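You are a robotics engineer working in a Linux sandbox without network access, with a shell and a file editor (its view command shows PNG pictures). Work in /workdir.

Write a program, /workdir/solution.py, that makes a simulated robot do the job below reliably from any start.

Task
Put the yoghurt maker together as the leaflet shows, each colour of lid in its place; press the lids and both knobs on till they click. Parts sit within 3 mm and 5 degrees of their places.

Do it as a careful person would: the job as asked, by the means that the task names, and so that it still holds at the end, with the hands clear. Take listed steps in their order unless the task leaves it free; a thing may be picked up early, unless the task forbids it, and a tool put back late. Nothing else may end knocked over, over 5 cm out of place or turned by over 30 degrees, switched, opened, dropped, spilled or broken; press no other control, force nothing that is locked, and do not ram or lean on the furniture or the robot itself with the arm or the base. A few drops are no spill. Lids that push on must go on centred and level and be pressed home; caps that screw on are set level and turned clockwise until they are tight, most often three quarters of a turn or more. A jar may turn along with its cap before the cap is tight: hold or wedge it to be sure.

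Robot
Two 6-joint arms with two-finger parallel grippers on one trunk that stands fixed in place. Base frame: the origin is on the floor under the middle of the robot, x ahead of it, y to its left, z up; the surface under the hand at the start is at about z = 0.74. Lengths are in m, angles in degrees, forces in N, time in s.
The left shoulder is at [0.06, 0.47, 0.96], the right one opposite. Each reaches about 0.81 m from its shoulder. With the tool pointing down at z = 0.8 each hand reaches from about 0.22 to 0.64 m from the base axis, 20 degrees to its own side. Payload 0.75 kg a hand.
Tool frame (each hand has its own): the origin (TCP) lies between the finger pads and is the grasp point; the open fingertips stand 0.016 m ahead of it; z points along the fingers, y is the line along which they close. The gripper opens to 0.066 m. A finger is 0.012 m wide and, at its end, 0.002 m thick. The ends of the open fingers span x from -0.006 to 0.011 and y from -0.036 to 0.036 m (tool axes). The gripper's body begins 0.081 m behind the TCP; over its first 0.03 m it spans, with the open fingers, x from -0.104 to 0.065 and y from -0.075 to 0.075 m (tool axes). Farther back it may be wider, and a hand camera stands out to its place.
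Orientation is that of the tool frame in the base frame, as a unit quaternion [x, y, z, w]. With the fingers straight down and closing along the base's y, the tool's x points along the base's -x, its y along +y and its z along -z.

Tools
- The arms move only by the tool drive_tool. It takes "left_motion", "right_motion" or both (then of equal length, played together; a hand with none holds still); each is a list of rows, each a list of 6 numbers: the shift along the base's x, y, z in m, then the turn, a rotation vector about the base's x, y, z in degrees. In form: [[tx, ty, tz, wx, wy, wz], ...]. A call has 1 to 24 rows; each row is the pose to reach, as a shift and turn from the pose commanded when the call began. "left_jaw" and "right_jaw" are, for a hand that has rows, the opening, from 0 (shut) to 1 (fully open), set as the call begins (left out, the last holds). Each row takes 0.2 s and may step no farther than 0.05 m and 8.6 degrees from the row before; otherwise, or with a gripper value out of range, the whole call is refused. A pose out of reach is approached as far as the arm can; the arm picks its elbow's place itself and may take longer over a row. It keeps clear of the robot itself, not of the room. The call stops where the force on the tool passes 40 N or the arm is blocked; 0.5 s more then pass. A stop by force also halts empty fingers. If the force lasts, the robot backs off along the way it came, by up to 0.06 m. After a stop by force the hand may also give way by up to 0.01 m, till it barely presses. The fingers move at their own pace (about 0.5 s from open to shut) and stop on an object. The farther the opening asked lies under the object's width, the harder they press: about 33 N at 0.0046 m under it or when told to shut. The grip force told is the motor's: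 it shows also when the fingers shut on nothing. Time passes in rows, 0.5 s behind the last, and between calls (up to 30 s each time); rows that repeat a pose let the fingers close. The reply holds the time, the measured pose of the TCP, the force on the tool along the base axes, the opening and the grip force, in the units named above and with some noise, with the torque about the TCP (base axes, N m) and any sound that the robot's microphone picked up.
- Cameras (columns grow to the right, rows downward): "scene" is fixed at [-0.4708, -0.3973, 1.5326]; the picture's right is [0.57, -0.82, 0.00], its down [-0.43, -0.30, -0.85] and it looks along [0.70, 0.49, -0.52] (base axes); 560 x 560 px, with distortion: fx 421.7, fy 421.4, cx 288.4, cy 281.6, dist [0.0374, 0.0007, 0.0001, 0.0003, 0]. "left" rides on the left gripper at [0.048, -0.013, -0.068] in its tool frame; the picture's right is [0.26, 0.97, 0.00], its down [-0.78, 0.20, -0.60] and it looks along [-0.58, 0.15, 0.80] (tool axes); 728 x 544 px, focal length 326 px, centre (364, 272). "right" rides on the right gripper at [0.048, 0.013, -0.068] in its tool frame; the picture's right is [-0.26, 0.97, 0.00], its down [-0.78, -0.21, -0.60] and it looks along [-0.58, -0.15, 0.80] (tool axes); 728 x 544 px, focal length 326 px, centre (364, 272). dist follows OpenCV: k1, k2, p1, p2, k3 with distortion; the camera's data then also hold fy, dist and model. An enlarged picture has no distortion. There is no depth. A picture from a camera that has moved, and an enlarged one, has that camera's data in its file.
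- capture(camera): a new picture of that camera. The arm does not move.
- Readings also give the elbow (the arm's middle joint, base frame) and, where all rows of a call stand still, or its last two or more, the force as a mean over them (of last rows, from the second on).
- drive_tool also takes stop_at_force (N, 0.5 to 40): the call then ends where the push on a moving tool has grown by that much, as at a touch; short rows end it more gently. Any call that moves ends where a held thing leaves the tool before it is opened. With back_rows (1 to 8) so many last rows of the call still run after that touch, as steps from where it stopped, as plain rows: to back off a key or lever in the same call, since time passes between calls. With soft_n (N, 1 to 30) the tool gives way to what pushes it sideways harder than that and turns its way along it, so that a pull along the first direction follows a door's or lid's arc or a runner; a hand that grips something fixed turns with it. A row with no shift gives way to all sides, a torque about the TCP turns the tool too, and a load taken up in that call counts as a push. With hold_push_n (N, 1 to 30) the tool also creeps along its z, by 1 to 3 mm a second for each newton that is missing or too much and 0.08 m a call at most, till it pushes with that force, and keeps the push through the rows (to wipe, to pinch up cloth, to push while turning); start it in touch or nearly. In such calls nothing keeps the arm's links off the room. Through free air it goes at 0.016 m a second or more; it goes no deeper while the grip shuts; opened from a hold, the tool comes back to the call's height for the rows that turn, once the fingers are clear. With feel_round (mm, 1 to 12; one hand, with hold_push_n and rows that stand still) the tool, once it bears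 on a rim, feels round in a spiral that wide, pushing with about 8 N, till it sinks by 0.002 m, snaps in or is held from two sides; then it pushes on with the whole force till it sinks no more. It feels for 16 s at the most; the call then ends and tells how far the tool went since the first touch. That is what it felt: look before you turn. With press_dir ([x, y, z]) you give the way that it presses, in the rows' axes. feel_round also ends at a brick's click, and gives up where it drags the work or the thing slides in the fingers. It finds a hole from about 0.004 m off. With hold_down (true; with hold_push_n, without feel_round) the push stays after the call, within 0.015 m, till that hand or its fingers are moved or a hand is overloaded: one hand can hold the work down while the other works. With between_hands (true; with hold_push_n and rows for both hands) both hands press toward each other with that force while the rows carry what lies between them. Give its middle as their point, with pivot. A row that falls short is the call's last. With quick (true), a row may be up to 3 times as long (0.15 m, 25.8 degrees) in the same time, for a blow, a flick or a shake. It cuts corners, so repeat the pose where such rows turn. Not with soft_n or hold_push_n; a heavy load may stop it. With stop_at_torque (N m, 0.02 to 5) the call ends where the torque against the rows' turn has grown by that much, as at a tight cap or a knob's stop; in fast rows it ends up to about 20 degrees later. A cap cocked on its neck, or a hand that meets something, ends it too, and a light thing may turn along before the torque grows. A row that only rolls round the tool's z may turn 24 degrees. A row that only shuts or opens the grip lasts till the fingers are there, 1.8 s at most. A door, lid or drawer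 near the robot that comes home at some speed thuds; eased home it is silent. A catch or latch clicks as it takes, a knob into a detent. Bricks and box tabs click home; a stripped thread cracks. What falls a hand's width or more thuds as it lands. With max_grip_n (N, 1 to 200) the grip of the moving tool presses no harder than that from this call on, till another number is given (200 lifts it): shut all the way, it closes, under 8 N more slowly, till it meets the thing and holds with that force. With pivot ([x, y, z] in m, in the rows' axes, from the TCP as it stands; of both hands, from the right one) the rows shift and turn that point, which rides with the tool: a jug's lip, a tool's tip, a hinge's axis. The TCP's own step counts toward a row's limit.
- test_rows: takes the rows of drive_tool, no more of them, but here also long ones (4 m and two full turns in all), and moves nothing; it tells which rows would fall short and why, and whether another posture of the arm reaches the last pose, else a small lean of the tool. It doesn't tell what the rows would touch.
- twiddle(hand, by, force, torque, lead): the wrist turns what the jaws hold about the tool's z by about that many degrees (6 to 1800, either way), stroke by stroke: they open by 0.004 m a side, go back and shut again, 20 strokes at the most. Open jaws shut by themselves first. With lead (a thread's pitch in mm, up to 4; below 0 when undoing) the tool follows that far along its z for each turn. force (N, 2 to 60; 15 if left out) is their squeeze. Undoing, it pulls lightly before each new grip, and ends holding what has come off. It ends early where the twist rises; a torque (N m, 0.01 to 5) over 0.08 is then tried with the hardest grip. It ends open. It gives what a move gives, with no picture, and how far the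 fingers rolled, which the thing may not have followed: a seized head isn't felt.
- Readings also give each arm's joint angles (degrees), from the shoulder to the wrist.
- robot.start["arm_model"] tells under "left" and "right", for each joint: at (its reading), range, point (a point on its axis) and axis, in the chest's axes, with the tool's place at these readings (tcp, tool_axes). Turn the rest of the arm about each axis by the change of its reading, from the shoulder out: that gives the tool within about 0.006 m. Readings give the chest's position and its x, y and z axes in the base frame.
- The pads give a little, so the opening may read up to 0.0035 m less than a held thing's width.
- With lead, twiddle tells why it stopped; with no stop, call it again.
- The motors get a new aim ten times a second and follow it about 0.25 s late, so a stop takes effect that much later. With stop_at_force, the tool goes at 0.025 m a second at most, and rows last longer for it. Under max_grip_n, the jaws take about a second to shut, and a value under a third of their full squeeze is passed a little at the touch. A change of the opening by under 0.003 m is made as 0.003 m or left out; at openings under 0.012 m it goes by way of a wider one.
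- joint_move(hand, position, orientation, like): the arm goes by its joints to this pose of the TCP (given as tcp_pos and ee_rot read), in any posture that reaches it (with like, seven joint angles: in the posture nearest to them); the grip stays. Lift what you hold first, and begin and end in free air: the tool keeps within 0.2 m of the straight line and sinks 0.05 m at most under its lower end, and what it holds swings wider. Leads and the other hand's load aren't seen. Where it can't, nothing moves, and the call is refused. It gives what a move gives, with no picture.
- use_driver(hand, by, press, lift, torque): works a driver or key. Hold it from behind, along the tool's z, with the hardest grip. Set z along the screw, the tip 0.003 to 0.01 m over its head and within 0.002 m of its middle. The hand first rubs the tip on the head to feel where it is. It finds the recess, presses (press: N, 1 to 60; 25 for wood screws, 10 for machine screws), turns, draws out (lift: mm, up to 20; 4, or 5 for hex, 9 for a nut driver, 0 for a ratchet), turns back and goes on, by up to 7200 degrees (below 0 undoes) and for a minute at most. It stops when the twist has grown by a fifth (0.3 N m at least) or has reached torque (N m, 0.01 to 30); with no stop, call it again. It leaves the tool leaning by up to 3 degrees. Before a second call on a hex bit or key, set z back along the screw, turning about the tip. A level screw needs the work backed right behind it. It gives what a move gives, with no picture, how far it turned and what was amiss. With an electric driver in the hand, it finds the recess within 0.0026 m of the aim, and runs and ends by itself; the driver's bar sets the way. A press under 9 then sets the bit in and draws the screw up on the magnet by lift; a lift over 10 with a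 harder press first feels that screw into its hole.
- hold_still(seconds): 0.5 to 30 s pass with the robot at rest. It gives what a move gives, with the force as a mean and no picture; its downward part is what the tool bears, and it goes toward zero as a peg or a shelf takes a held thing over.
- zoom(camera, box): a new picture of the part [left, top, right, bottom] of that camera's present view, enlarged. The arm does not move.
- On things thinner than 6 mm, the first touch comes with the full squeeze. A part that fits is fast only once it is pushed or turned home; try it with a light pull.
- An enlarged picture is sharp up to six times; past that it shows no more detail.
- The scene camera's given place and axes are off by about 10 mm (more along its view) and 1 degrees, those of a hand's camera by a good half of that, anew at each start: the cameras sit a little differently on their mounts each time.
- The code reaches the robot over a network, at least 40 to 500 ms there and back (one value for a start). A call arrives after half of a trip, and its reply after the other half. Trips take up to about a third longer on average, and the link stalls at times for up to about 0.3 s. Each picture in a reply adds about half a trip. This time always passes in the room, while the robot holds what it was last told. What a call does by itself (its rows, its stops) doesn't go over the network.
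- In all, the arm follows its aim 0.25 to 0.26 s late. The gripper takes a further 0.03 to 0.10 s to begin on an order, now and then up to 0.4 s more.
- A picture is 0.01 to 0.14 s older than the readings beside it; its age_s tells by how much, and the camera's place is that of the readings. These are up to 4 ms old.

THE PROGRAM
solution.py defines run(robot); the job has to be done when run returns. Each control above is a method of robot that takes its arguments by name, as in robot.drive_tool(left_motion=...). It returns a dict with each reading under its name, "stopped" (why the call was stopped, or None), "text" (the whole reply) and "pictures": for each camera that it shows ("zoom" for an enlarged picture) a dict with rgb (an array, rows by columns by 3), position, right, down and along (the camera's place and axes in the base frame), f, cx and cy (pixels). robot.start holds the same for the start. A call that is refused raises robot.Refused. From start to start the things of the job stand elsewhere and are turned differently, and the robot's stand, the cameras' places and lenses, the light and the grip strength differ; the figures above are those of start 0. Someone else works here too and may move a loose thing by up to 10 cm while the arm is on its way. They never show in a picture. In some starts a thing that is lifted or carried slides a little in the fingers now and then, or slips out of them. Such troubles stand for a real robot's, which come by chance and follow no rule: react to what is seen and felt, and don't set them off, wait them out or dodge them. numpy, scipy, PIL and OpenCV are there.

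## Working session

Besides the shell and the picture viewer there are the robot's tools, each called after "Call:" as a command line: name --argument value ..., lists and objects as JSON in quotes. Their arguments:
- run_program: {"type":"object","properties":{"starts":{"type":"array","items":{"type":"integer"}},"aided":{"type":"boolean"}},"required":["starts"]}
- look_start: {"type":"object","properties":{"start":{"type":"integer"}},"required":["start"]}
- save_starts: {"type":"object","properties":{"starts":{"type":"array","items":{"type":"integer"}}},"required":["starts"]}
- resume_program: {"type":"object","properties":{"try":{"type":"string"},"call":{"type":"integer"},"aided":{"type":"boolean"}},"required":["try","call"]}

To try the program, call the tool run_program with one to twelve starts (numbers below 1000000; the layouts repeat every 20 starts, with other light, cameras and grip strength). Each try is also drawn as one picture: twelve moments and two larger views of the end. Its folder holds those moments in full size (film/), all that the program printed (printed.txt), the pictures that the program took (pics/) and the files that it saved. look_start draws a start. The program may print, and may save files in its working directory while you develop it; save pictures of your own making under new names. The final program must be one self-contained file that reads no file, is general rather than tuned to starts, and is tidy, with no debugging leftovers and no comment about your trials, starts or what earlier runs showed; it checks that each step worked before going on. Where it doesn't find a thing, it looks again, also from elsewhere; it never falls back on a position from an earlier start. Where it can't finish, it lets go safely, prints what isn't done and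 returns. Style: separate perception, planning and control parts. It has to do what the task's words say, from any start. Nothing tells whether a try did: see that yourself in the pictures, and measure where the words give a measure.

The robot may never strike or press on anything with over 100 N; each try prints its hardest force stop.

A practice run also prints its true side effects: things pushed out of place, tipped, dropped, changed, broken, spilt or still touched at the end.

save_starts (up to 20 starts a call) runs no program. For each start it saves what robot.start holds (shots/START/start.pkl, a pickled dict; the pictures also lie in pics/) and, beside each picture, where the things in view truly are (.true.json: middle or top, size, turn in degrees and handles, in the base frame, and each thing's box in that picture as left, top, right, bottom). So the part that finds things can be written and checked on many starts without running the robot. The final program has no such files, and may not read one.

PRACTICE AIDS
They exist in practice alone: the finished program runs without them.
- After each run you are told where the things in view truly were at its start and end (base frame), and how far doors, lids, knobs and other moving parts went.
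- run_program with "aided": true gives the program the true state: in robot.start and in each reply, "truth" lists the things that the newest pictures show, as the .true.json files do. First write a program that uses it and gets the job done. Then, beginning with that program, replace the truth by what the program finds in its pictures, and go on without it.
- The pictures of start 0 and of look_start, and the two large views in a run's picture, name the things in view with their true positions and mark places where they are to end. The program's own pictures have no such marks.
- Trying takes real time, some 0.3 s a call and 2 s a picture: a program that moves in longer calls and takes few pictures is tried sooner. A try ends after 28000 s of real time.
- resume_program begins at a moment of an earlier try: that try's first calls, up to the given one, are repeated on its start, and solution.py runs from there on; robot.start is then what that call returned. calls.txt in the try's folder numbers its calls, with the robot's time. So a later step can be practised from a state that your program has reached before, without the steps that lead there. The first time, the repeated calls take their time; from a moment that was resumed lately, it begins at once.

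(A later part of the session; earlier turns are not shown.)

```bash
cd /workdir; cat src/00_head.py src/10_geometry.py src/20_shapes.py src/22_parts.py
```

```text
"""Assembles the yoghurt maker."""

from dataclasses import dataclass, field

import cv2
import numpy as np
from scipy.optimize import least_squares
from scipy.spatial.transform import Rotation

# ---------------------------------------------------------------------------
# Geometry. A pose is a 4 x 4 matrix; lengths are in m, angles in radians.
# ---------------------------------------------------------------------------

MM = 1e-3
DEG = np.pi / 180
UP = np.array([0.0, 0.0, 1.0])


def turn(vector):
    """Rotation matrix (or matrices) of a rotation vector."""
    return Rotation.from_rotvec(vector).as_matrix()


def turn_vector(matrix):
    return Rotation.from_matrix(matrix).as_rotvec()


def pose_of(position=(0, 0, 0), rotation=None):
    pose = np.eye(4)
    pose[:3, 3] = position
    if rotation is not None:
        pose[:3, :3] = rotation
    return pose


def inverse(pose):
    return pose_of(-pose[:3, :3].T @ pose[:3, 3], pose[:3, :3].T)


def carry(pose, points):
    """Points of the pose's frame, in the outer frame."""
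    return np.asarray(points, float) @ pose[:3, :3].T + pose[:3, 3]


def shifted(pose, shift):
    moved = pose.copy()
    moved[..., :3, 3] += shift
    return moved


def twisted(pose, twist, pivot):
    """The pose turned by twist[3:] about the pivot, then shifted by twist[:3]."""
    spin = turn(twist[3:])
    return pose_of(pivot + spin @ (pose[:3, 3] - pivot) + twist[:3], spin @ pose[:3, :3])


def difference(goal, pose):
    """Shift and turn that lead from a pose to the goal; also for stacks of poses."""
    spin = goal[..., :3, :3] @ np.swapaxes(pose[..., :3, :3], -1, -2)
    return np.concatenate([(goal - pose)[..., :3, 3], turn_vector(spin)], axis=-1)


def between(start, goal, share):
    return twisted(start, share * difference(goal, start), start[:3, 3])


def standing(position, yaw=0.0):
    return pose_of(position, turn(yaw * UP))


def unit(vectors):
    return vectors / np.maximum(np.linalg.norm(vectors, axis=-1, keepdims=True), 1e-12)


def flat(vector):
    return np.asarray(vector) * [1, 1, 0]


def length(vector):
    return float(np.linalg.norm(vector))


def level(angle):
    """Horizontal unit vector with this bearing."""
    return np.array([np.cos(angle), np.sin(angle), 0.0])


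def bearing(vector):
    return float(np.arctan2(vector[1], vector[0]))


def wrapped(angle):
    return (angle + np.pi) % (2 * np.pi) - np.pi


def aligning(start, end):
    """Rotation vector of the shortest turn from one unit vector to another."""
    axis = np.cross(start, end)
    return unit(axis) * np.arctan2(length(axis), start @ end)


def tilt_of(pose):
    return length(aligning(pose[:3, 2], UP))


# ---------------------------------------------------------------------------
# The things of the job, as solids of revolution with their foot at z = 0.
# ---------------------------------------------------------------------------


class Shape:
    """What a thing shows to a camera and what it hides.

    rings:  x, y, r, z, near, far: a round edge; near and far are the signs of the change in
            lightness going outward across it, on the camera's side and beyond (0: either).
    sides:  x, y, r, z0, z1: a cylinder, seen as two straight outlines.
    solids: x, y, inner r, outer r, z0, z1: a tube that hides what is behind it.
    lines:  x0, y0, z0, x1, y1, z1: a straight edge.
    """

    def __init__(self, rings=(), sides=(), solids=(), lines=(), scale=MM):
        self.rings = np.reshape(rings, (-1, 6)) * ([scale] * 4 + [1, 1])
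        self.sides = np.reshape(sides, (-1, 5)) * scale
        self.solids = np.reshape(solids, (-1, 6)) * scale
        self.lines = np.reshape(lines, (-1, 6)) * scale

    def at(self, offset):
        x, y, z = offset
        return Shape(self.rings + [x, y, 0, z, 0, 0], self.sides + [x, y, 0, z, z],
                     self.solids + [x, y, 0, 0, z, z], self.lines + [x, y, z] * 2, scale=1)

    def __add__(self, other):
        return Shape(*(np.vstack([getattr(self, name), getattr(other, name)])
                       for name in ("rings", "sides", "solids", "lines")), scale=1)

    def blank(self):
        """The same solid without edges."""
        return Shape(solids=self.solids, scale=1)

    def edge_points(self, eye, step):
        """Points on the edges, `step` radians apart as seen from the eye, with the edge's
        direction, the direction outward across it and the expected sign."""
        found = []

        def add(points, along, outward, sign):
            sight = unit(points - eye)
            swept = np.cumsum(np.r_[0.5 * step, np.linalg.norm(np.diff(sight, axis=0), axis=1)])
            keep = np.flatnonzero(np.diff(np.floor(swept / step)) > 0)
            found.append([np.broadcast_to(v, points.shape)[keep] for v in (points, along, outward)]
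                         + [np.broadcast_to(sign, len(points))[keep]])

        def count(size, place):
            return int(np.clip(3 * size / (step * length(place - eye)), 8, 2000))

        for x, y, r, z, near, far in self.rings:
            centre = np.array([x, y, z])
            angle = np.linspace(0, 2 * np.pi, count(2 * np.pi * r, centre))
            outward = np.c_[np.cos(angle), np.sin(angle), 0 * angle]
            facing = outward @ (eye - centre) > r
            add(centre + r * outward, np.cross(UP, outward), outward, np.where(facing, near, far))
        for x, y, r, z0, z1 in self.sides:
            toward = eye[:2] - [x, y]
            if length(toward) > 1.05 * r:
                heights = np.linspace(z0, z1, count(z1 - z0, np.array([x, y, z0])))
                for hand in (-1, 1):
                    outward = level(bearing(toward) + hand * np.arccos(r / length(toward)))
                    add([x, y, 0] + r * outward + np.outer(heights, UP), UP, outward, 0)
        for start, end in self.lines.reshape(-1, 2, 3):
            along = unit(end - start)
            add(np.linspace(start, end, count(length(end - start), start)), along,
                unit(np.cross(along, start - eye)), 0)
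        return [np.concatenate(column) for column in zip(*found)]

    def hides(self, eye, points, margin=-0.2 * MM):
        """Which points lie behind the solids, grown by the margin."""
        ray = points - eye
        run = ray[:, 0] ** 2 + ray[:, 1] ** 2 + 1e-12
        rise = np.where(np.abs(ray[:, 2]) < 1e-9, 1e-9, ray[:, 2])
        hidden = np.zeros(len(points), bool)
        for x, y, inner, outer, z0, z1 in self.solids:
            offset = eye[:2] - [x, y]
            slope = ray[:, :2] @ offset
            ends = np.clip((np.array([[z0 - margin], [z1 + margin]]) - eye[2]) / rise, 0, 1)
            first, last = ends.min(0), ends.max(0)
            stops = np.array([np.clip(-slope / run, first, last), first, last])
            square = run * stops ** 2 + 2 * slope * stops + offset @ offset
            hidden |= ((last > first) & (square[0] < (outer + margin) ** 2)
                       & (square.max(0) > max(inner - margin, 0) ** 2 * (inner > 0)))
        return hidden


def rings(*edges):
    return [(0, 0, r, z, 0, 0) for r, z in edges]


def turned_part(edges, drums, bore=0):
    """A round part from its visible edges (r, z) and its drums (r, z0, z1), in mm."""
    return Shape(rings(*edges), [(0, 0, *drum) for drum in drums if drum[2] - drum[1] > 5],
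                 [(0, 0, bore, *drum) for drum in drums])


@dataclass(frozen=True, eq=False)
class Kind:
    """A sort of loose part."""

    name: str
    shape: Shape
    radius: float
    height: float
    rim: tuple              # r and z of the edge by which it is sought
    width: float            # between the fingers
    tips: float             # height over its foot down to which the fingertips reach
    lead: float             # how far it goes into or over what takes it
    push: float             # N with which it is pressed home
    clicks: bool
    colours: tuple


JAR = Kind("jar",
           turned_part([(23, 0.5), (23, 52), (20.75, 60.5), (19.7, 62), (17.75, 62)],
                       [(23, 0, 52), (20.75, 52, 60.5), (19.7, 52, 62)], bore=17.75),
           23 * MM, 62 * MM, (18.7 * MM, 62 * MM), 46 * MM, 36 * MM, 12 * MM, 5, False,
           ("terracotta",))
LID = Kind("lid",
           turned_part([(24.5, 0), (24.5, 12), (23.5, 13)], [(24.5, 0, 12), (23.5, 12, 13)]),
           24.5 * MM, 13 * MM, (24.2 * MM, 12 * MM), 49 * MM, 2.5 * MM, 10 * MM, 28, True,
           ("white", "yellow", "red", "blue"))
TIMER_KNOB = Kind("timer knob",
                  turned_part([(13.9, 0), (13.9, 15.7), (12.35, 18)],
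                              [(13.9, 0, 15.7), (12.35, 15.7, 18)]),
                  14 * MM, 18 * MM, (13.3 * MM, 16.5 * MM), 27.5 * MM, 4 * MM, 9 * MM, 28, True,
                  ("black",))
DOME_KNOB = Kind("dome knob",
                 turned_part([(12, 0), (16, 14), (16, 23), (13, 26)],
                             [(12, 0, 14), (16, 14, 23), (13, 23, 26)]),
                 16 * MM, 26 * MM, (15.5 * MM, 23 * MM), 32 * MM, 11 * MM, 10 * MM, 28, True,
                 ("green",))

DOME_TOP = 59.5 * MM
STUD = turned_part([(12, 0), (4, 0), (3, 10)], [(4, 0, 9), (3, 9, 10)])
DOME = Kind("dome",
            Shape(rings((100.5, 0), (100.5, 57)), [(0, 0, 101, 0, 55)]) + STUD.at(DOME_TOP * UP),
            101 * MM, 69.5 * MM, (101 * MM, 56 * MM), 8 * MM, 61 * MM, 8 * MM, 5, False,
            ("clear",))

# Colours as a and b over L + 16 in Lab, which a brighter light leaves the same.
TINTS = {"terracotta": (0.31, 0.39), "red": (0.71, 0.48), "yellow": (0.08, 0.72),
         "blue": (0.11, -0.6), "green": (-0.3, 0.0), "white": (0.03, 0.11), "black": (0.03, 0.11)}

# The base. Its x axis points away from the control box, so that its y points to the left.
SOCKETS = [np.array([0, 0, 30 * MM])] + [65 * MM * level(angle * DEG) + 30 * MM * UP
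                                         for angle in (30, 90, 150, 210, 270, 330)]
LID_COLOURS = ["white", "yellow", "red", "yellow", "blue", "red", "blue"]
JAR_SHOULDER = 52 * MM
SHAFT = np.array([-124, 0, 30]) * MM
DOME_SEAT = np.array([0, 0, 48]) * MM
BASE_RADIUS = 103 * MM
LIP = (94.7 * MM, 56 * MM)

SOCKET = Shape(rings=[(0, 0, 23.7, 0, -1, -1), (0, 0, 27, 0, 1, 1), (0, 0, 23.7, 10.2, 0, 0),
                      (0, 0, 25, 12, 0, 1), (0, 0, 27, 12, -1, 0)],
               solids=[(0, 0, 23.7, 27, -1, 10.2), (0, 0, 25, 27, 10, 12)])
BOWL = Shape(rings=[(0, 0, 93.85, 56, 1, 1), (0, 0, 95.5, 56, -1, 0), (0, 0, 103, 48, 0, 0)],
             solids=[(0, 0, 93.85, 95.5, 0, 56), (0, 0, 93.85, 103, 0, 48)])
CONTROL_BOX = (Shape(rings=[(-124, -28, 3, 30, 1, 1)])
               + turned_part([(3, 8), (2, 9)], [(3, 0, 8)]).at(SHAFT))
BOX_OUTLINE = Shape(lines=[(-147, -38, 27, -147, 38, 27), (-140, 44.5, 27, -98, 44.5, 27),
                           (-140, -44.5, 27, -98, -44.5, 27)])
EMPTY_BASE = sum((SOCKET.at(socket) for socket in SOCKETS), BOWL + CONTROL_BOX)

# The leaflet: x up along its slope, y to the left, z out of its face.
LEAFLET_SIZE = (305 * MM, 420 * MM)
LEAFLET_LEAN = turn([0, -60 * DEG, 0])
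LEAFLET = Shape(
    rings=[(78.8, -151.5, 42, 0, 0, 0)]
    + [(78.8 + 26.8 * np.cos(angle), -151.5 + 26.8 * np.sin(angle), 10, 0, 0, 0)
       for angle in np.arange(30, 360, 60) * DEG],
    lines=[(12, y, 0, 275, y, 0) for y in (-100.5, 0, 100.5)]
    + [(5, y, 0, 305, y, 0) for y in (-210, 210)]
    + [(x, -200, 0, x, 200, 0) for x in (5, 143.6, 274.8, 305)])

TABLE = 0.74
TRAY = 0.746


# The hand, in the tool's frame. Each section of a finger gives z, the span in x, and the span
# in y, counted outward from the plane of the pad.
FINGER = np.array([(16, -1.2, 8.6, 0, 2.2), (-25, -16.2, 16.8, 4, 20.1), (-45, -23.6, 24, 6, 25),
                   (-56, -27, 34, 7, 26), (-78, -20, 24, 7, 26)]) * MM
HAND_BODY = np.array([(-25, 25, -75, 75, -111, -78), (42, 68, -25, 25, -100, -64),
                      (-104, -40, -28, 28, -140, -98)]) * MM
PINCH = np.array([3, 0, 10]) * MM
FULL_OPENING = 66 * MM


def finger_sections(opening):
    """Corners of the fingers: by finger, section and corner."""
    return np.array([[[(x, side * (opening / 2 + y), z) for x in (x0, x1) for y in (y0, y1)]
                      for z, x0, x1, y0, y1 in FINGER] for side in (-1, 1)])


def finger_outlines(opening):
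    """The edges of the fingers that a hand's camera sees against the background."""
    lines = []
    for tip, middle, back, *_ in finger_sections(opening):
        lines += [np.r_[tip[0], tip[2]], np.r_[tip[0], back[0]], np.r_[tip[3], middle[3]]]
    return Shape(lines=lines, scale=1)


def hand_points(opening):
    """Points spread over the hand's surface."""
    sections = finger_sections(opening)
    fingers = np.linspace(sections[:, :-1], sections[:, 1:], 5, endpoint=False)
    boxes = [np.stack(np.meshgrid(np.linspace(x0, x1, 3), np.linspace(y0, y1, 5), [z0, z1]), -1)
             for x0, x1, y0, y1, z0, z1 in HAND_BODY]
    return np.vstack([points.reshape(-1, 3) for points in [fingers] + boxes])
```

```bash
cd /workdir; cat src/60_arm.py src/80_job.py
```

```text
# ---------------------------------------------------------------------------
# Control: one arm, moved by true poses.
# ---------------------------------------------------------------------------


class Arm:
    """Moves a hand along true poses, making up for the friction in its soft joints."""

    # A joint sticks while its command lies within SLACK of where it is, less SAG.
    SLACK = np.array([0.2, 0.55, 0.45, 0.2, 0.2, 0.2]) * DEG
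    SAG = np.array([0, 1.0, 0.6, 0, 0, 0]) * DEG
    MOST_ROWS = 24

    def __init__(self, robot, side):
        self.robot, self.side = robot, side
        self.model = ArmModel(robot.start, side)
        self.slack = np.zeros(6)
        self.fingers_known = False
        self.note(robot.start)

    def note(self, reply):
        self.reply = reply
        self.opening = reply[f"{self.side}_opening"]
        self.joints = self.model.chain.solve(
            tool_reading(reply, self.side), np.radians(reply[f"{self.side}_joint angles"])[JOINTS])

    @property
    def pose(self):
        return self.model.tool(self.joints)

    def call(self, rows, opening=None, **options):
        """One call of drive_tool; the rows are twists in m and radians."""
        if opening is not None:
            options[f"{self.side}_jaw"] = float(np.clip(opening / FULL_OPENING, 0, 1))
        options[f"{self.side}_motion"] = (np.array(rows) / np.repeat([1, DEG], 3)).tolist()
        self.note(self.robot.drive_tool(**options))
        return self.reply

    def follow(self, poses, **options):
        """Drives through the poses, one a row, and tells whether it was not stopped."""
        chain, before = self.model.chain, self.joints
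        joints, slack, commands = self.joints, self.slack, []
        for pose in poses:
            step = self.model.joints_for(pose, joints) - joints
            joints = joints + step
            slack = np.clip(slack + 4 * step, -self.SLACK, self.SLACK)
            commands.append(joints - self.SAG + slack)
        origin = chain.forward(before - self.SAG + self.slack)
        self.call(difference(chain.forward(np.array(commands)), origin), **options)
        self.slack = np.clip(slack + joints - self.joints, -self.SLACK, self.SLACK)
        return not self.reply["stopped"]

    def move(self, *goals, pace=0.03, rest=1, **options):
        """Moves in straight lines through the goals, easing off at each; `pace` is the longest
        step of a row. Tells whether it was not stopped."""
        poses, start = [], self.pose
        for goal in goals:
            twist = difference(goal, start)
            count = int(np.ceil(1.5 * max(length(twist[:3]) / pace, length(twist[3:]) / (6 * DEG))))
            shares = np.arange(1, count + 1) / max(count, 1)
            poses += [between(start, goal, s * s * (3 - 2 * s)) for s in shares]
            start = goal
        poses += [start] * rest
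        parts = np.array_split(np.array(poses), -(-len(poses) // self.MOST_ROWS))
        return all(self.follow(part, **options) for part in parts)

    def settle(self, goal, across=0.7 * MM, along=1 * MM, point=PINCH, rounds=6):
        """Nudges until a point of the tool is where the goal has it, and tells whether it is."""
        def there():
            miss = carry(goal, point) - carry(self.pose, point)
            return length(miss[:2]) < across and abs(miss[2]) < along

        for _ in range(rounds):
            if there() or not self.move(goal, pace=0.01, rest=0):
                break
        return there()

    def set_opening(self, opening):
        self.call(np.zeros((1, 6)), opening)

    def picture(self):
        """A new picture of the hand's camera, and the joint angles at which it was taken."""
        picture = self.robot.capture(camera=self.side)["pictures"][self.side]
        reading = camera_reading(picture) @ inverse(self.model.mount)
        return picture, self.model.chain.solve(reading, self.joints)

    def view(self, picture, joints):
        view = View(picture, self.model.camera(joints))
        view.tool = self.model.tool(joints)
        view.covered = finger_mask(view, view.tool, self.opening, 4 if self.fingers_known else 25)
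        return view

    def look(self):
        return self.view(*self.picture())


# ---------------------------------------------------------------------------
# Control: fetching and fitting the parts.
# ---------------------------------------------------------------------------


class Trouble(Exception):
    """Things are not as they were last seen."""


class Assembler:
    """Brings the parts to their seats, one at a time and in the leaflet's order."""

    ATTEMPTS = 8

    def __init__(self, robot):
        self.world = World()
        self.surveyor = Surveyor(robot, self.world)
        self.arms = {arm.model: arm for arm in self.surveyor.arms}

    def assemble(self):
        self.surveyor.calibrate()
        self.surveyor.survey()
        self.work()

    def work(self):
        for step in self.world.steps:
            while empty := [seat for seat in step if not seat.filled]:
                self.fill(next_seat(self.arms, self.world, empty))
        for arm in self.arms.values():
            self.surveyor.rest(arm)

    def fill(self, seat):
        for _ in range(self.ATTEMPTS):
            leg = plan_leg(self.arms, self.world, seat)
            if leg is None:
                break
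            arm = self.arms[leg.model]
            dbg('=====',seat.name,arm.side,'tilt',float(np.arccos(-leg.take[2,2])/DEG),'from',leg.part.foot/MM,'spot',leg.spot)
            held = self.take(arm, leg)
            if leg.spot is None:
                return self.fit(arm, leg, held, seat)
            self.put_down(arm, leg, held)
        raise Failure(f"no way was found to fit the {seat.name}")

    def take(self, arm, leg):
        """Grasps and lifts the leg's part; gives its pose in the tool's frame."""
        world, part, kind = self.world, leg.part, leg.part.kind
        rise = sighting_rise(kind)
        high = max(world.travel_height() - part.foot[2] - kind.tips, rise)
        self.surveyor.use(arm)
        self.surveyor.travel(arm, backed(leg.take, high), backed(leg.take, rise), rest=2,
                             opening=FULL_OPENING)
        view = arm.look()
        fit = fit_standing(view, kind, part.foot, 3 * MM, world.screens(part), tries=2)
        dbg('sighted',fit.support,fit.matched,(fit.pose[:3,3]-part.foot)/MM,fit.pose[2,3]/MM,colour_of(view,kind,fit.pose))
        if not fit.good(0.45, 40) or colour_of(view, kind, fit.pose) != part.colour:
            raise Trouble(f"the {kind.name} has gone from its place")
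        goal = shifted(leg.take, fit.pose[:3, 3] - part.foot)
        part.pose = fit.pose
        ok = arm.move(goal, pace=0.012, opening=wide_for(kind), stop_at_force=16, rest=0)
        dbg('down',ok,(carry(goal,PINCH)-carry(arm.pose,PINCH))/MM)
        ok = arm.settle(goal, 1.5 * MM, 1.2 * MM)
        dbg('settled',ok,(carry(goal,PINCH)-carry(arm.pose,PINCH))/MM)
        arm.set_opening(0)
        held = inverse(arm.pose) @ part.pose
        dbg('gripped',arm.opening/MM,arm.reply[arm.side+'_grip_force'],held[:3,3]/MM)
        held[1, 3] = 0
        if abs(arm.opening - kind.width) > 4 * MM:
            raise Trouble(f"the fingers missed the {kind.name}")
        world.loose.remove(part)
        world.spots.append(part.foot.copy())
        arm.move(shifted(arm.pose, (world.travel_height() - part.foot[2]) * UP), rest=0)
        return held

    def measure_held(self, arm, view, kind, held):
        expected = view.tool @ held
        twists = freedom(carry(view.tool, PINCH), expected[:3, 3], [2.5 * MM, 0.7 * MM, 2.5 * MM],
                         [1 * DEG, 4 * DEG, 0], view.tool[:3, :3])
        fit = EdgeFitter(view, kind.shape, expected, twists).fit(2)
        dbg('held',fit.support,fit.matched,difference(inverse(view.tool)@fit.pose,held)/np.repeat([MM,DEG],3),arm.opening/MM)
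        return inverse(view.tool) @ fit.pose if fit.good(0.45, 30) else held

    def track_base(self, view, screens=()):
        world = self.world
        foot = world.base[:3, 3]
        twists = np.hstack([freedom(foot, foot, [2 * MM, 2 * MM, 0.7 * MM], [0, 0, 1.5 * DEG]),
                            freedom(view.eye, foot, turns=[0.1 * DEG] * 3)])
        fit = EdgeFitter(view, world.maker(), world.base, twists, screens).fit(2)
        dbg('base',fit.support,fit.matched,difference(fit.pose,world.base)/np.repeat([MM,DEG],3))
        if not fit.good(0.4, 60):
            raise Trouble("the base is not in its place")
        world.base = standing(np.r_[fit.pose[:2, 3], TABLE], bearing(fit.pose[:3, 0]))

    @staticmethod
    def holding(held, like, foot):
        """The tool's pose, turned much like the given one, with the held part upright here."""
        rotation = turn(aligning((like @ held)[:3, 2], UP)) @ like[:3, :3]
        return pose_of(foot - rotation @ held[:3, 3], rotation)

    def put_down(self, arm, leg, held):
        world, kind = self.world, leg.part.kind
        over = np.r_[leg.spot[:2], world.travel_height()]
        self.surveyor.travel(arm, self.holding(held, leg.leave, over), rest=2)
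        held = self.measure_held(arm, arm.look(), kind, held)
        arm.move(self.holding(held, leg.leave, leg.spot + 12 * MM * UP), rest=0)
        ok = arm.move(self.holding(held, leg.leave, leg.spot - 4 * MM * UP), pace=0.006,
                      stop_at_force=8)
        foot = (arm.pose @ held)[:3, 3]
        dbg('put',ok,(foot-leg.spot)/MM,np.array(arm.reply[arm.side+'_wrist_force']))
        leg.part.pose = standing(np.r_[foot[:2], leg.spot[2]])
        world.loose.append(leg.part)
        self.release(arm, kind)

    def release(self, arm, kind):
        arm.set_opening(wide_for(kind))
        rise = self.world.travel_height() - carry(arm.pose, PINCH)[2] + 8 * MM
        arm.move(shifted(arm.pose, rise * UP), rest=0)

    def fit(self, arm, leg, held, seat):
        world, kind = self.world, seat.kind
        over = np.r_[world.foot_of(seat)[:2], world.travel_height()]
        aim = carry(world.base, seat.place * [0.4, 0.4, 1])
        lookout = overlook(arm.model, world, self.holding(held, leg.leave, over), aim)
        self.surveyor.travel(arm, lookout, rest=2)
        view = arm.look()
        held = self.measure_held(arm, view, kind, held)
        self.track_base(view, [(kind.shape, view.tool @ held)])
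        home = world.foot_of(seat)

        def at(height):
            return self.holding(held, leg.leave, home + height * UP)

        def off():
            return (arm.pose @ held)[:3, 3] - home

        arm.move(at(world.travel_height() - home[2]), at(kind.lead + 12 * MM), rest=0)
        arm.move(at(kind.lead + 4 * MM), pace=0.01, rest=0)
        dbg('low',off()/MM)
        ok = arm.settle(at(kind.lead + 4 * MM), 0.8 * MM, 2 * MM, held[:3, 3], rounds=8)
        dbg('settled',ok,off()/MM,tilt_of(arm.pose@held)/DEG)
        ok = arm.move(at(-3 * MM), pace=0.005, stop_at_force=9, rest=0)
        dbg('lowered',ok,off()/MM,tilt_of(arm.pose@held)/DEG,np.array(arm.reply[arm.side+'_wrist_force']))
        if off()[2] > kind.lead - 2.5 * MM:
            arm.call(np.zeros((3, 6)), hold_push_n=kind.push, press_dir=[0, 0, -1], feel_round=4)
            dbg('felt',off()/MM,tilt_of(arm.pose@held)/DEG,np.array(arm.reply[arm.side+'_wrist_force']))
        elif kind.clicks or off()[2] > 1.5 * MM:
            arm.call(np.zeros((10, 6)), hold_push_n=kind.push, press_dir=[0, 0, -1])
            dbg('pressed',off()/MM,tilt_of(arm.pose@held)/DEG,np.array(arm.reply[arm.side+'_wrist_force']))
        seat.filled = True
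        self.release(arm, kind)
        self.surveyor.travel(arm, shifted(lookout, max(arm.pose[2, 3] - lookout[2, 3], 0) * UP),
                             rest=2, opening=FULL_OPENING)
        view = arm.look()
        self.track_base(view)
        home = world.foot_of(seat)
        twists = freedom(home, home, [1.5 * MM, 1.5 * MM, 3 * MM], [2 * DEG, 2 * DEG, 0])
        fit = EdgeFitter(view, kind.shape, standing(home), twists, world.screens(seat), 4).fit(2)
        dbg('seated',fit.support,fit.matched,(fit.pose[:3,3]-home)/MM,tilt_of(fit.pose)/DEG)


def run(robot):
    Assembler(robot).assemble()
```

```bash
cd /workdir; cat src/25_model.py src/30_fit.py src/32_find.py
```

```text
# ---------------------------------------------------------------------------
# An arm's kinematics, and how the true arm differs from its readings.
# ---------------------------------------------------------------------------

JOINTS = [0, 1, 3, 4, 5, 6]


class Chain:
    """The six joints of an arm, as the robot describes them. Works on stacks, too."""

    def __init__(self, start, side):
        model = start["arm_model"][side]
        chest = pose_of(start["chest position"], np.transpose(start["chest axes"]))
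        self.rest = np.radians(model["at"])[JOINTS]
        self.limits = np.radians(model["range"])[JOINTS]
        self.points = carry(chest, model["point"])[JOINTS]
        self.axes = unit(np.array(model["axis"])[JOINTS] @ chest[:3, :3].T)
        self.tool = pose_of(carry(chest, model["tcp"]),
                            turn(turn_vector(chest[:3, :3] @ np.transpose(model["tool_axes"]))))
        self.screws = np.zeros((6, 4, 4))
        self.screws[:, :3, :3] = np.cross(np.eye(3), self.axes[:, None])
        self.screws[:, :3, 3] = np.cross(self.points, self.axes)
        self.shoulder = self.points[1]
        self.wrist = carry(inverse(self.tool), self.points[4])

    def frames(self, joints):
        angles = (joints - self.rest)[..., None, None]
        steps = (np.eye(4) + np.sin(angles) * self.screws
                 + (1 - np.cos(angles)) * (self.screws @ self.screws))
        for k in range(1, 6):
            steps[..., k, :, :] = steps[..., k - 1, :, :] @ steps[..., k, :, :]
        return steps

    def forward(self, joints):
        return self.frames(joints)[..., 5, :, :] @ self.tool

    def solve(self, poses, joints, rounds=30):
        """Joint angles for the poses, by damped Newton steps from the given ones."""
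        joints = np.broadcast_to(joints, poses.shape[:-2] + (6,))
        for _ in range(rounds):
            frames = self.frames(joints)
            tool = frames[..., 5, :, :] @ self.tool
            axes = (frames[..., :3, :3] @ self.axes[..., None])[..., 0]
            points = (frames[..., :3, :3] @ self.points[..., None])[..., 0] + frames[..., :3, 3]
            effects = np.concatenate([np.cross(axes, tool[..., None, :3, 3] - points), axes], -1)
            step = np.linalg.solve(effects @ np.swapaxes(effects, -1, -2) + 1e-5 * np.eye(6),
                                   effects @ difference(poses, tool)[..., None])[..., 0]
            largest = np.abs(step).max(-1, keepdims=True)
            joints = joints + step * 0.3 / np.maximum(largest, 0.3)
            if largest.max() < 1e-6:
                break
        return joints


class ArmModel:
    """True poses of the tool and its camera for the joint angles that the motors read."""

    # Likely sizes of the errors: joint zeros, the camera's shift and turn, the arm's shift.
    LIKELY = np.r_[np.array([2, 1.5, 1.5, 4, 3, 3]) * DEG, np.array([4, 4, 10]) * MM,
                   [0.6 * DEG] * 3, [1 * MM] * 3]
    REACH = (0.21, 0.588)
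    WRIST_BEND = 14 * DEG

    def __init__(self, start, side):
        self.chain = Chain(start, side)
        self.mount = inverse(tool_reading(start, side)) @ camera_reading(start["pictures"][side])
        self.errors = np.zeros(len(self.LIKELY))

    def lens(self):
        """The camera's pose in the tool's frame."""
        return self.mount @ pose_of(self.errors[6:9], turn(self.errors[9:12]))

    def tool(self, joints):
        return shifted(self.chain.forward(joints + self.errors[:6]), self.errors[12:])

    def camera(self, joints):
        return self.tool(joints) @ self.lens()

    def joints_for(self, poses, near):
        zeros = self.errors[:6]
        return self.chain.solve(shifted(poses, -self.errors[12:]), near + zeros) - zeros

    def heading_to(self, point):
        return bearing(point - self.chain.shoulder)

    def stretch(self, poses):
        """Distance of the wrist from the shoulder."""
        wrists = poses[..., :3, :3] @ self.chain.wrist + poses[..., :3, 3]
        return np.linalg.norm(wrists - self.chain.shoulder, axis=-1)

    def reaches(self, poses):
        """Which of a stack of poses the arm takes with ease, its wrist bent downward."""
        chain, stretch = self.chain, self.stretch(poses)
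        good = (stretch > self.REACH[0]) & (stretch < self.REACH[1])
        if good.any():
            seed = np.radians([0, 20, 90, 0, 60, 0])
            seed[0] = wrapped(self.heading_to(poses[good, :3, 3].mean(0))
                              - self.heading_to(chain.forward(seed)[:3, 3]))
            joints = self.joints_for(poses[good], seed)
            room = np.minimum(joints - chain.limits[:, 0], chain.limits[:, 1] - joints).min(1)
            miss = np.abs(difference(poses[good], self.tool(joints))).max(1)
            good[good] = ((miss < 1e-3) & (room > 8 * DEG) & (joints[:, 4] > self.WRIST_BEND)
                          & (np.abs(joints[:, 3]) < 65 * DEG))
        return good


def tool_reading(reply, side):
    return pose_of(reply[f"{side}_tcp_pos"],
                   Rotation.from_quat(reply[f"{side}_ee_rot"]).as_matrix())


def camera_reading(picture):
    axes = np.column_stack([picture["right"], picture["down"], picture["along"]])
    return pose_of(picture["position"], turn(turn_vector(axes)))


def tool_rotation(heading, tilt):
    """Fingers down and closing level, tipped outward along the heading; the camera is inward."""
    return turn(heading * UP) @ turn([0, np.pi - tilt, 0])


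# ---------------------------------------------------------------------------
# Perception: pictures, and fitting a shape's edges to them.
# ---------------------------------------------------------------------------


class View:
    """A picture and the pose of its camera (x right, y down, z along)."""

    def __init__(self, picture, camera):
        self.rgb = picture["rgb"]
        self.height, self.width = self.rgb.shape[:2]
        self.focal = picture["f"]
        self.centre = np.array([picture["cx"], picture["cy"]]) - 0.5
        self.camera = camera
        smooth = cv2.GaussianBlur(self.rgb.astype(np.float32) / 255, (0, 0), 0.8)
        self.lab = cv2.cvtColor(smooth, cv2.COLOR_RGB2Lab)
        self.covered = np.zeros((self.height, self.width), bool)
        self._fields = {}

    @property
    def eye(self):
        return self.camera[:3, 3]

    def project(self, points):
        local = (points - self.eye) @ self.camera[:3, :3]
        return self.centre + self.focal * local[..., :2] / np.maximum(local[..., 2:], 1e-3)

    def rays(self, pixels):
        slopes = (np.asarray(pixels, float) - self.centre) / self.focal
        local = np.concatenate([slopes, np.ones_like(slopes[..., :1])], axis=-1)
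        return unit(local @ self.camera[:3, :3].T)

    def on_plane(self, pixels, height):
        rays = self.rays(pixels)
        return self.eye + rays * (height - self.eye[2]) / np.minimum(rays[..., 2:], -1e-3)

    def look_up(self, image, pixels):
        columns = np.clip(np.rint(pixels[..., 0]), 0, self.width - 1).astype(int)
        rows = np.clip(np.rint(pixels[..., 1]), 0, self.height - 1).astype(int)
        return image[rows, columns]

    def shows(self, pixels, border=5):
        inside = (pixels > border) & (pixels < [self.width - 1 - border, self.height - 1 - border])
        return inside.all(-1) & ~self.look_up(self.covered, pixels)

    def edge_field(self, blur):
        """For each pixel: the lightness gradient and the doubled direction of the colour
        gradient, both levelled to at most one and spread over `blur` pixels."""
        if not self._fields:
            gx, gy = (cv2.Sobel(self.lab, cv2.CV_32F, *order) / 8 for order in ((1, 0), (0, 1)))
            xx, yy, xy = (gx * gx).sum(2), (gy * gy).sum(2), (gx * gy).sum(2)
            strength = np.sqrt(xx + yy)
            floor = 3 * float(np.median(strength)) + 0.3
            light = 1 / (strength + floor)
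            colour = light / (strength + 1e-6)
            field = np.dstack([gx[..., 0] * light, gy[..., 0] * light,
                               (xx - yy) * colour, 2 * xy * colour])
            field[self.covered] = 0
            self._fields[0] = field
        if blur not in self._fields:
            self._fields[blur] = cv2.GaussianBlur(self._fields[0], (0, 0), blur)
        return self._fields[blur]

    def edge_profiles(self, pixels, normals, reach):
        """Offsets along the normals, and the change of colour there over two pixels."""
        offsets = np.arange(-reach - 1.5, reach + 1.51, 0.5)
        sideways = normals[:, ::-1] * [-1, 1]
        colour = 0
        for step in (-1.5, 0, 1.5):
            spots = (pixels + step * sideways)[:, None] + normals[:, None] * offsets[:, None]
            colour = colour + cv2.remap(self.lab, spots.astype(np.float32), None,
                                        cv2.INTER_LINEAR, borderMode=cv2.BORDER_REPLICATE) / 3
        return offsets[2:-2], colour[:, 4:] - colour[:, :-4]


@dataclass
class Fit:
    """A shape's pose in a picture, and how well the picture bears it out."""

    pose: np.ndarray
    support: float          # share of the edge points in view that lie on an edge
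    matched: int            # their number
    strain: float           # distance from the expected pose, in standard deviations
    spread: np.ndarray      # covariance of the shift of the shape's foot and of its turn

    def good(self, support=0.5, matched=25):
        return self.support >= support and self.matched >= matched


def freedom(pivot, origin, shifts=(0, 0, 0), turns=(0, 0, 0), axes=np.eye(3)):
    """Twists about the origin, one standard deviation each, for shifts along the axes and
    turns about the axes through the pivot."""
    columns = [np.r_[size * axis, 0, 0, 0] for size, axis in zip(shifts, axes.T) if size]
    columns += [size * np.r_[np.cross(axis, origin - pivot), axis]
                for size, axis in zip(turns, axes.T) if size]
    return np.array(columns).T


class EdgeFitter:
    """Finds the pose near an expected one at which a shape's edges lie on the picture's."""

    def __init__(self, view, shape, expected, twists, screens=(), spacing=5):
        self.view, self.shape, self.expected, self.screens = view, shape, expected, screens
        values, vectors = np.linalg.eigh(twists @ twists.T)
        keep = values > 1e-12
        self.twists = vectors[:, keep] * np.sqrt(values[keep])
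        self.size = self.twists.shape[1]
        self.step = spacing / view.focal

    def pose(self, x):
        return twisted(self.expected, self.twists @ x, self.expected[:3, 3])

    def samples(self, x):
        """The visible edge points in the shape's frame, their pixels, normals and signs."""
        view, pose = self.view, self.pose(x)
        eye = carry(inverse(pose), view.eye)
        local, along, outward, sign = self.shape.edge_points(eye, self.step)
        points = carry(pose, local)
        pixels = view.project(points)
        seen = view.shows(pixels) & ((points - view.eye) @ view.camera[:3, 2] > 0.02)
        seen &= ~self.shape.hides(eye, local)
        for shape, place in self.screens:
            back = inverse(place)
            seen &= ~shape.hides(carry(back, view.eye), carry(back, points), 1.2 * MM)
        tangents = unit(view.project(carry(pose, local + 1e-5 * along)) - pixels)
        normals = tangents[:, ::-1] * [-1, 1]
        out = view.project(carry(pose, local + 1e-5 * outward)) - pixels
        normals *= np.where((normals * out).sum(1) < 0, -1, 1)[:, None]
        return local[seen], pixels[seen], normals[seen], sign[seen]

    def scores(self, xs, samples, blur):
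        """Mean edge evidence under the samples for each row of xs."""
        stride = max(1, len(samples[0]) // 300)
        local, _, normals, sign = (column[::stride] for column in samples)
        twists = xs @ self.twists.T
        arms = local @ self.expected[:3, :3].T
        points = arms @ turn(twists[:, 3:]).transpose(0, 2, 1)
        points += (self.expected[:3, 3] + twists[:, :3])[:, None]
        nx, ny = normals.T
        either = np.where(sign == 0, 1.0, 0.4)
        weights = np.c_[0.6 * sign * nx, 0.6 * sign * ny,
                        either * (nx * nx - ny * ny), either * 2 * nx * ny]
        field = self.view.look_up(self.view.edge_field(blur), self.view.project(points))
        return np.einsum("knc,nc->k", field, weights.astype(np.float32)) / len(local)

    def search(self, rng, draws):
        """Cross-entropy search from the prior, on ever sharper edge fields."""
        mean, scatter = np.zeros(self.size), np.eye(self.size) * 1.3 ** 2
        for count, blur in zip([4] + [1] * 7, (4, 4, 2.5, 2.5, 1.5, 1.5, 1, 1)):
            samples = self.samples(mean)
            if len(samples[0]) < 6:
                break
            xs = rng.multivariate_normal(mean, scatter, count * draws)
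            worth = self.scores(xs, samples, blur) * (1 - 0.006 * (xs ** 2).sum(1))
            best = xs[np.argsort(-worth)[:max(8, draws // 20)]]
            mean = best[:len(best) // 2].mean(0)
            scatter = 0.7 * np.atleast_2d(np.cov(best.T)) + 0.3 * scatter * 0.5
        return mean

    def matches(self, samples, reach):
        """For each sample: the offset of the nearest strong edge, and whether there is one."""
        _, pixels, normals, sign = samples
        offsets, change = self.view.edge_profiles(pixels, normals, reach)
        strength = np.linalg.norm(change, axis=2) * (change[..., 0] * sign[:, None] >= 0)
        middle = strength[:, 1:-1]
        peak = (middle >= strength[:, :-2]) & (middle > strength[:, 2:]) & (middle > 1.5)
        worth = peak * np.sqrt(middle) * np.exp(-(offsets[1:-1] / reach) ** 2)
        rows, best = np.arange(len(pixels)), worth.argmax(1) + 1
        before, top, after = (strength[rows, best + k] for k in (-1, 0, 1))
        exact = 0.25 * (before - after) / np.minimum(before - 2 * top + after, -1e-6)
        return offsets[best] + np.clip(exact, -0.5, 0.5), worth.max(1) > 0

    def refine(self, x, reaches=(4, 3, 2, 2)):
        """Robust Gauss-Newton steps onto the nearest edges."""
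        view, information = self.view, np.eye(self.size)
        for reach in reaches:
            samples = self.samples(x)
            local, pixels, normals, _ = samples
            if len(local) < 6:
                return Fit(self.expected, 0.0, 0, 0.0, self.twists @ self.twists.T)
            offsets, found = self.matches(samples, reach)
            targets = pixels + normals * offsets[:, None]

            def misses(at):
                return ((view.project(carry(self.pose(at), local)) - targets) * normals).sum(1)

            miss = misses(x)
            slopes = np.array([misses(x + 1e-3 * e) - miss for e in np.eye(self.size)]).T * 1e3
            for _ in range(3):
                weights = found / (1 + (3 * miss / reach) ** 2) ** 2
                information = (slopes.T * weights) @ slopes + np.eye(self.size)
                x = x - np.linalg.solve(information, (slopes.T * weights) @ miss + x)
                miss = misses(x)
        on_edge = found & (np.abs(miss) < 0.9)
        spread = self.twists @ np.linalg.inv(information) @ self.twists.T
        return Fit(self.pose(x), float(on_edge.mean()), int(on_edge.sum()), length(x), spread)

    def fit(self, tries=2, draws=250):
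        rng = np.random.default_rng(0)
        starts = [np.zeros(self.size)] + [self.search(rng, draws) for _ in range(tries)]
        fits = [self.refine(x) for x in starts]
        return max(fits, key=lambda fit: fit.matched * fit.support * (1 - 0.006 * fit.strain ** 2))


# ---------------------------------------------------------------------------
# Perception: finding things anywhere in a picture.
# ---------------------------------------------------------------------------


def finger_mask(view, tool, opening, margin):
    """The pixels that the fingers cover, with a margin in pixels."""
    mask = np.zeros((view.height, view.width), np.uint8)
    for sections in finger_sections(opening):
        for piece in zip(sections[:-1], sections[1:]):
            corners = carry(tool, np.vstack(piece))
            points = np.linspace(corners[:, None], corners[None], 9).reshape(-1, 3)
            points = points[(points - view.eye) @ view.camera[:3, 2] > 2 * MM]
            if len(points):
                cv2.fillConvexPoly(mask, cv2.convexHull(view.project(points).astype(np.int32)), 1)
    return cv2.dilate(mask, np.ones((2 * margin + 1,) * 2, np.uint8)) > 0


def find_fingers(picture, lens):
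    """The camera's pose in the tool's frame, and the fit of the open fingers that gives it."""
    view = View(picture, lens)
    twists = freedom(view.eye, np.zeros(3), ArmModel.LIKELY[6:9], ArmModel.LIKELY[9:12],
                     lens[:3, :3])
    fit = EdgeFitter(view, finger_outlines(FULL_OPENING), np.eye(4), twists).fit(6, 600)
    return inverse(fit.pose) @ lens, fit


class Overhead:
    """A picture spread out on a level plane, with rows along x and columns along y."""

    CELL = 1.5 * MM
    GRID = np.stack(np.meshgrid(np.arange(0.14, 0.92, CELL), np.arange(-0.68, 0.68, CELL),
                                indexing="ij"), axis=-1).astype(np.float32)

    def __init__(self, view, height):
        points = np.dstack([self.GRID, np.full(self.GRID.shape[:2], height, np.float32)])
        pixels = view.project(points).astype(np.float32)
        steep = unit(view.eye - points)[..., 2] > 0.35
        self.seen = view.shows(pixels) & steep
        self.lab = cv2.remap(view.lab, pixels, None, cv2.INTER_LINEAR)
        self._directions = None

    def directions(self):
        """Doubled direction of the colour gradient, levelled to at most one."""
        if self._directions is None:
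            gx, gy = (cv2.Sobel(self.lab, cv2.CV_32F, *order) / 8 for order in ((0, 1), (1, 0)))
            xx, yy, xy = (gx * gx).sum(2), (gy * gy).sum(2), (gx * gy).sum(2)
            strength = np.sqrt(xx + yy)
            weight = self.seen / ((strength + 1e-6) * (strength + 1.5))
            self._directions = [(xx - yy) * weight, 2 * xy * weight]
        return self._directions

    def ring_evidence(self, radius, width):
        """For a ring about each cell: its edge evidence, and the share of it in view."""
        reach = int((radius + 2 * width) / self.CELL) + 1
        dx, dy = np.mgrid[-reach:reach + 1, -reach:reach + 1] * self.CELL
        band = np.exp(-0.5 * ((np.hypot(dx, dy) - radius) / width) ** 2)
        band /= band.sum()
        angle = 2 * np.arctan2(dy, dx)

        def gather(image, kernel):
            return cv2.filter2D(image.astype(np.float32), -1, kernel,
                                borderType=cv2.BORDER_CONSTANT)

        along, across = self.directions()
        return (gather(along, band * np.cos(angle)) + gather(across, band * np.sin(angle)),
                gather(self.seen, band))


def ring_centres(views, rim, floor, count, width=1.2 * MM):
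    """The feet of the things that best show this rim, (r, z), standing on the floor."""
    radius, height = rim
    evidence, share = np.sum([Overhead(view, floor + height).ring_evidence(radius, width)
                              for view in views], axis=0)
    worth = evidence / (share + 0.5)
    window = np.ones((int(min(radius, 0.03) / Overhead.CELL) | 1,) * 2, np.uint8)
    cells = np.argwhere((worth == cv2.dilate(worth, window)) & (worth > 0.05))
    cells = cells[np.argsort(-worth[tuple(cells.T)])[:count]]
    return [np.r_[Overhead.GRID[tuple(cell)], floor] for cell in cells]


def find_base(view, shape, shake):
    """Fit of the base wherever it stands; `shake` is how far the camera may be off: (m, rad)."""
    fits = []
    for foot in ring_centres([view], LIP, TABLE, 2, width=2 * MM + shake[0] / 2):
        twists = np.hstack([freedom(foot, foot, [shake[0] + 3 * MM] * 2 + [shake[0]],
                                    [shake[1], shake[1], 7 * DEG])])
        for yaw in (0, -20 * DEG, 20 * DEG):
            fits.append(EdgeFitter(view, shape, standing(foot, yaw), twists).fit(2, 500))
            if fits[-1].good(0.65, 300):
                return fits[-1]
    return max(fits, key=lambda fit: fit.support * fit.matched, default=None)


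def shows_box(view, base):
    """Whether the picture shows the control box where this pose of the base has it."""
    twists = freedom(base[:3, 3], base[:3, 3], [1 * MM] * 3)
    shape = BOX_OUTLINE + CONTROL_BOX + BOWL.blank()
    return EdgeFitter(view, shape, base, twists, spacing=3).fit(1).good(0.55, 40)


def find_leaflet(views, behind):
    """The leaflet's pose, sought on a grid about the point `behind` and then fitted."""
    expected = pose_of(behind, LEAFLET_LEAN)
    twists = freedom(behind, behind, [0.05, 0.08, 0], [0, 0, 7 * DEG])
    fitters = [EdgeFitter(view, LEAFLET, expected, twists, spacing=12) for view in views]
    samples = [fitter.samples(np.zeros(3)) for fitter in fitters]
    steps = np.stack(np.meshgrid(np.arange(-2, 2.01, 0.1), np.arange(-2, 2.01, 0.1),
                                 np.arange(-2, 2.01, 0.4)), axis=-1).reshape(-1, 3)
    xs = np.linalg.lstsq(fitters[0].twists, twists @ steps.T, rcond=None)[0].T
    worth = sum(len(seen[0]) * fitter.scores(xs, seen, 2.5)
                for fitter, seen in zip(fitters, samples) if len(seen[0]))
    best = fitters[0].pose(xs[np.argmax(worth)])
    twists = freedom(best[:3, 3], best[:3, 3], [4 * MM, 4 * MM, 1 * MM], [0, 0, 1.5 * DEG])
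    return max((EdgeFitter(view, LEAFLET, best, twists).fit(1) for view in views),
               key=lambda fit: fit.matched)
```

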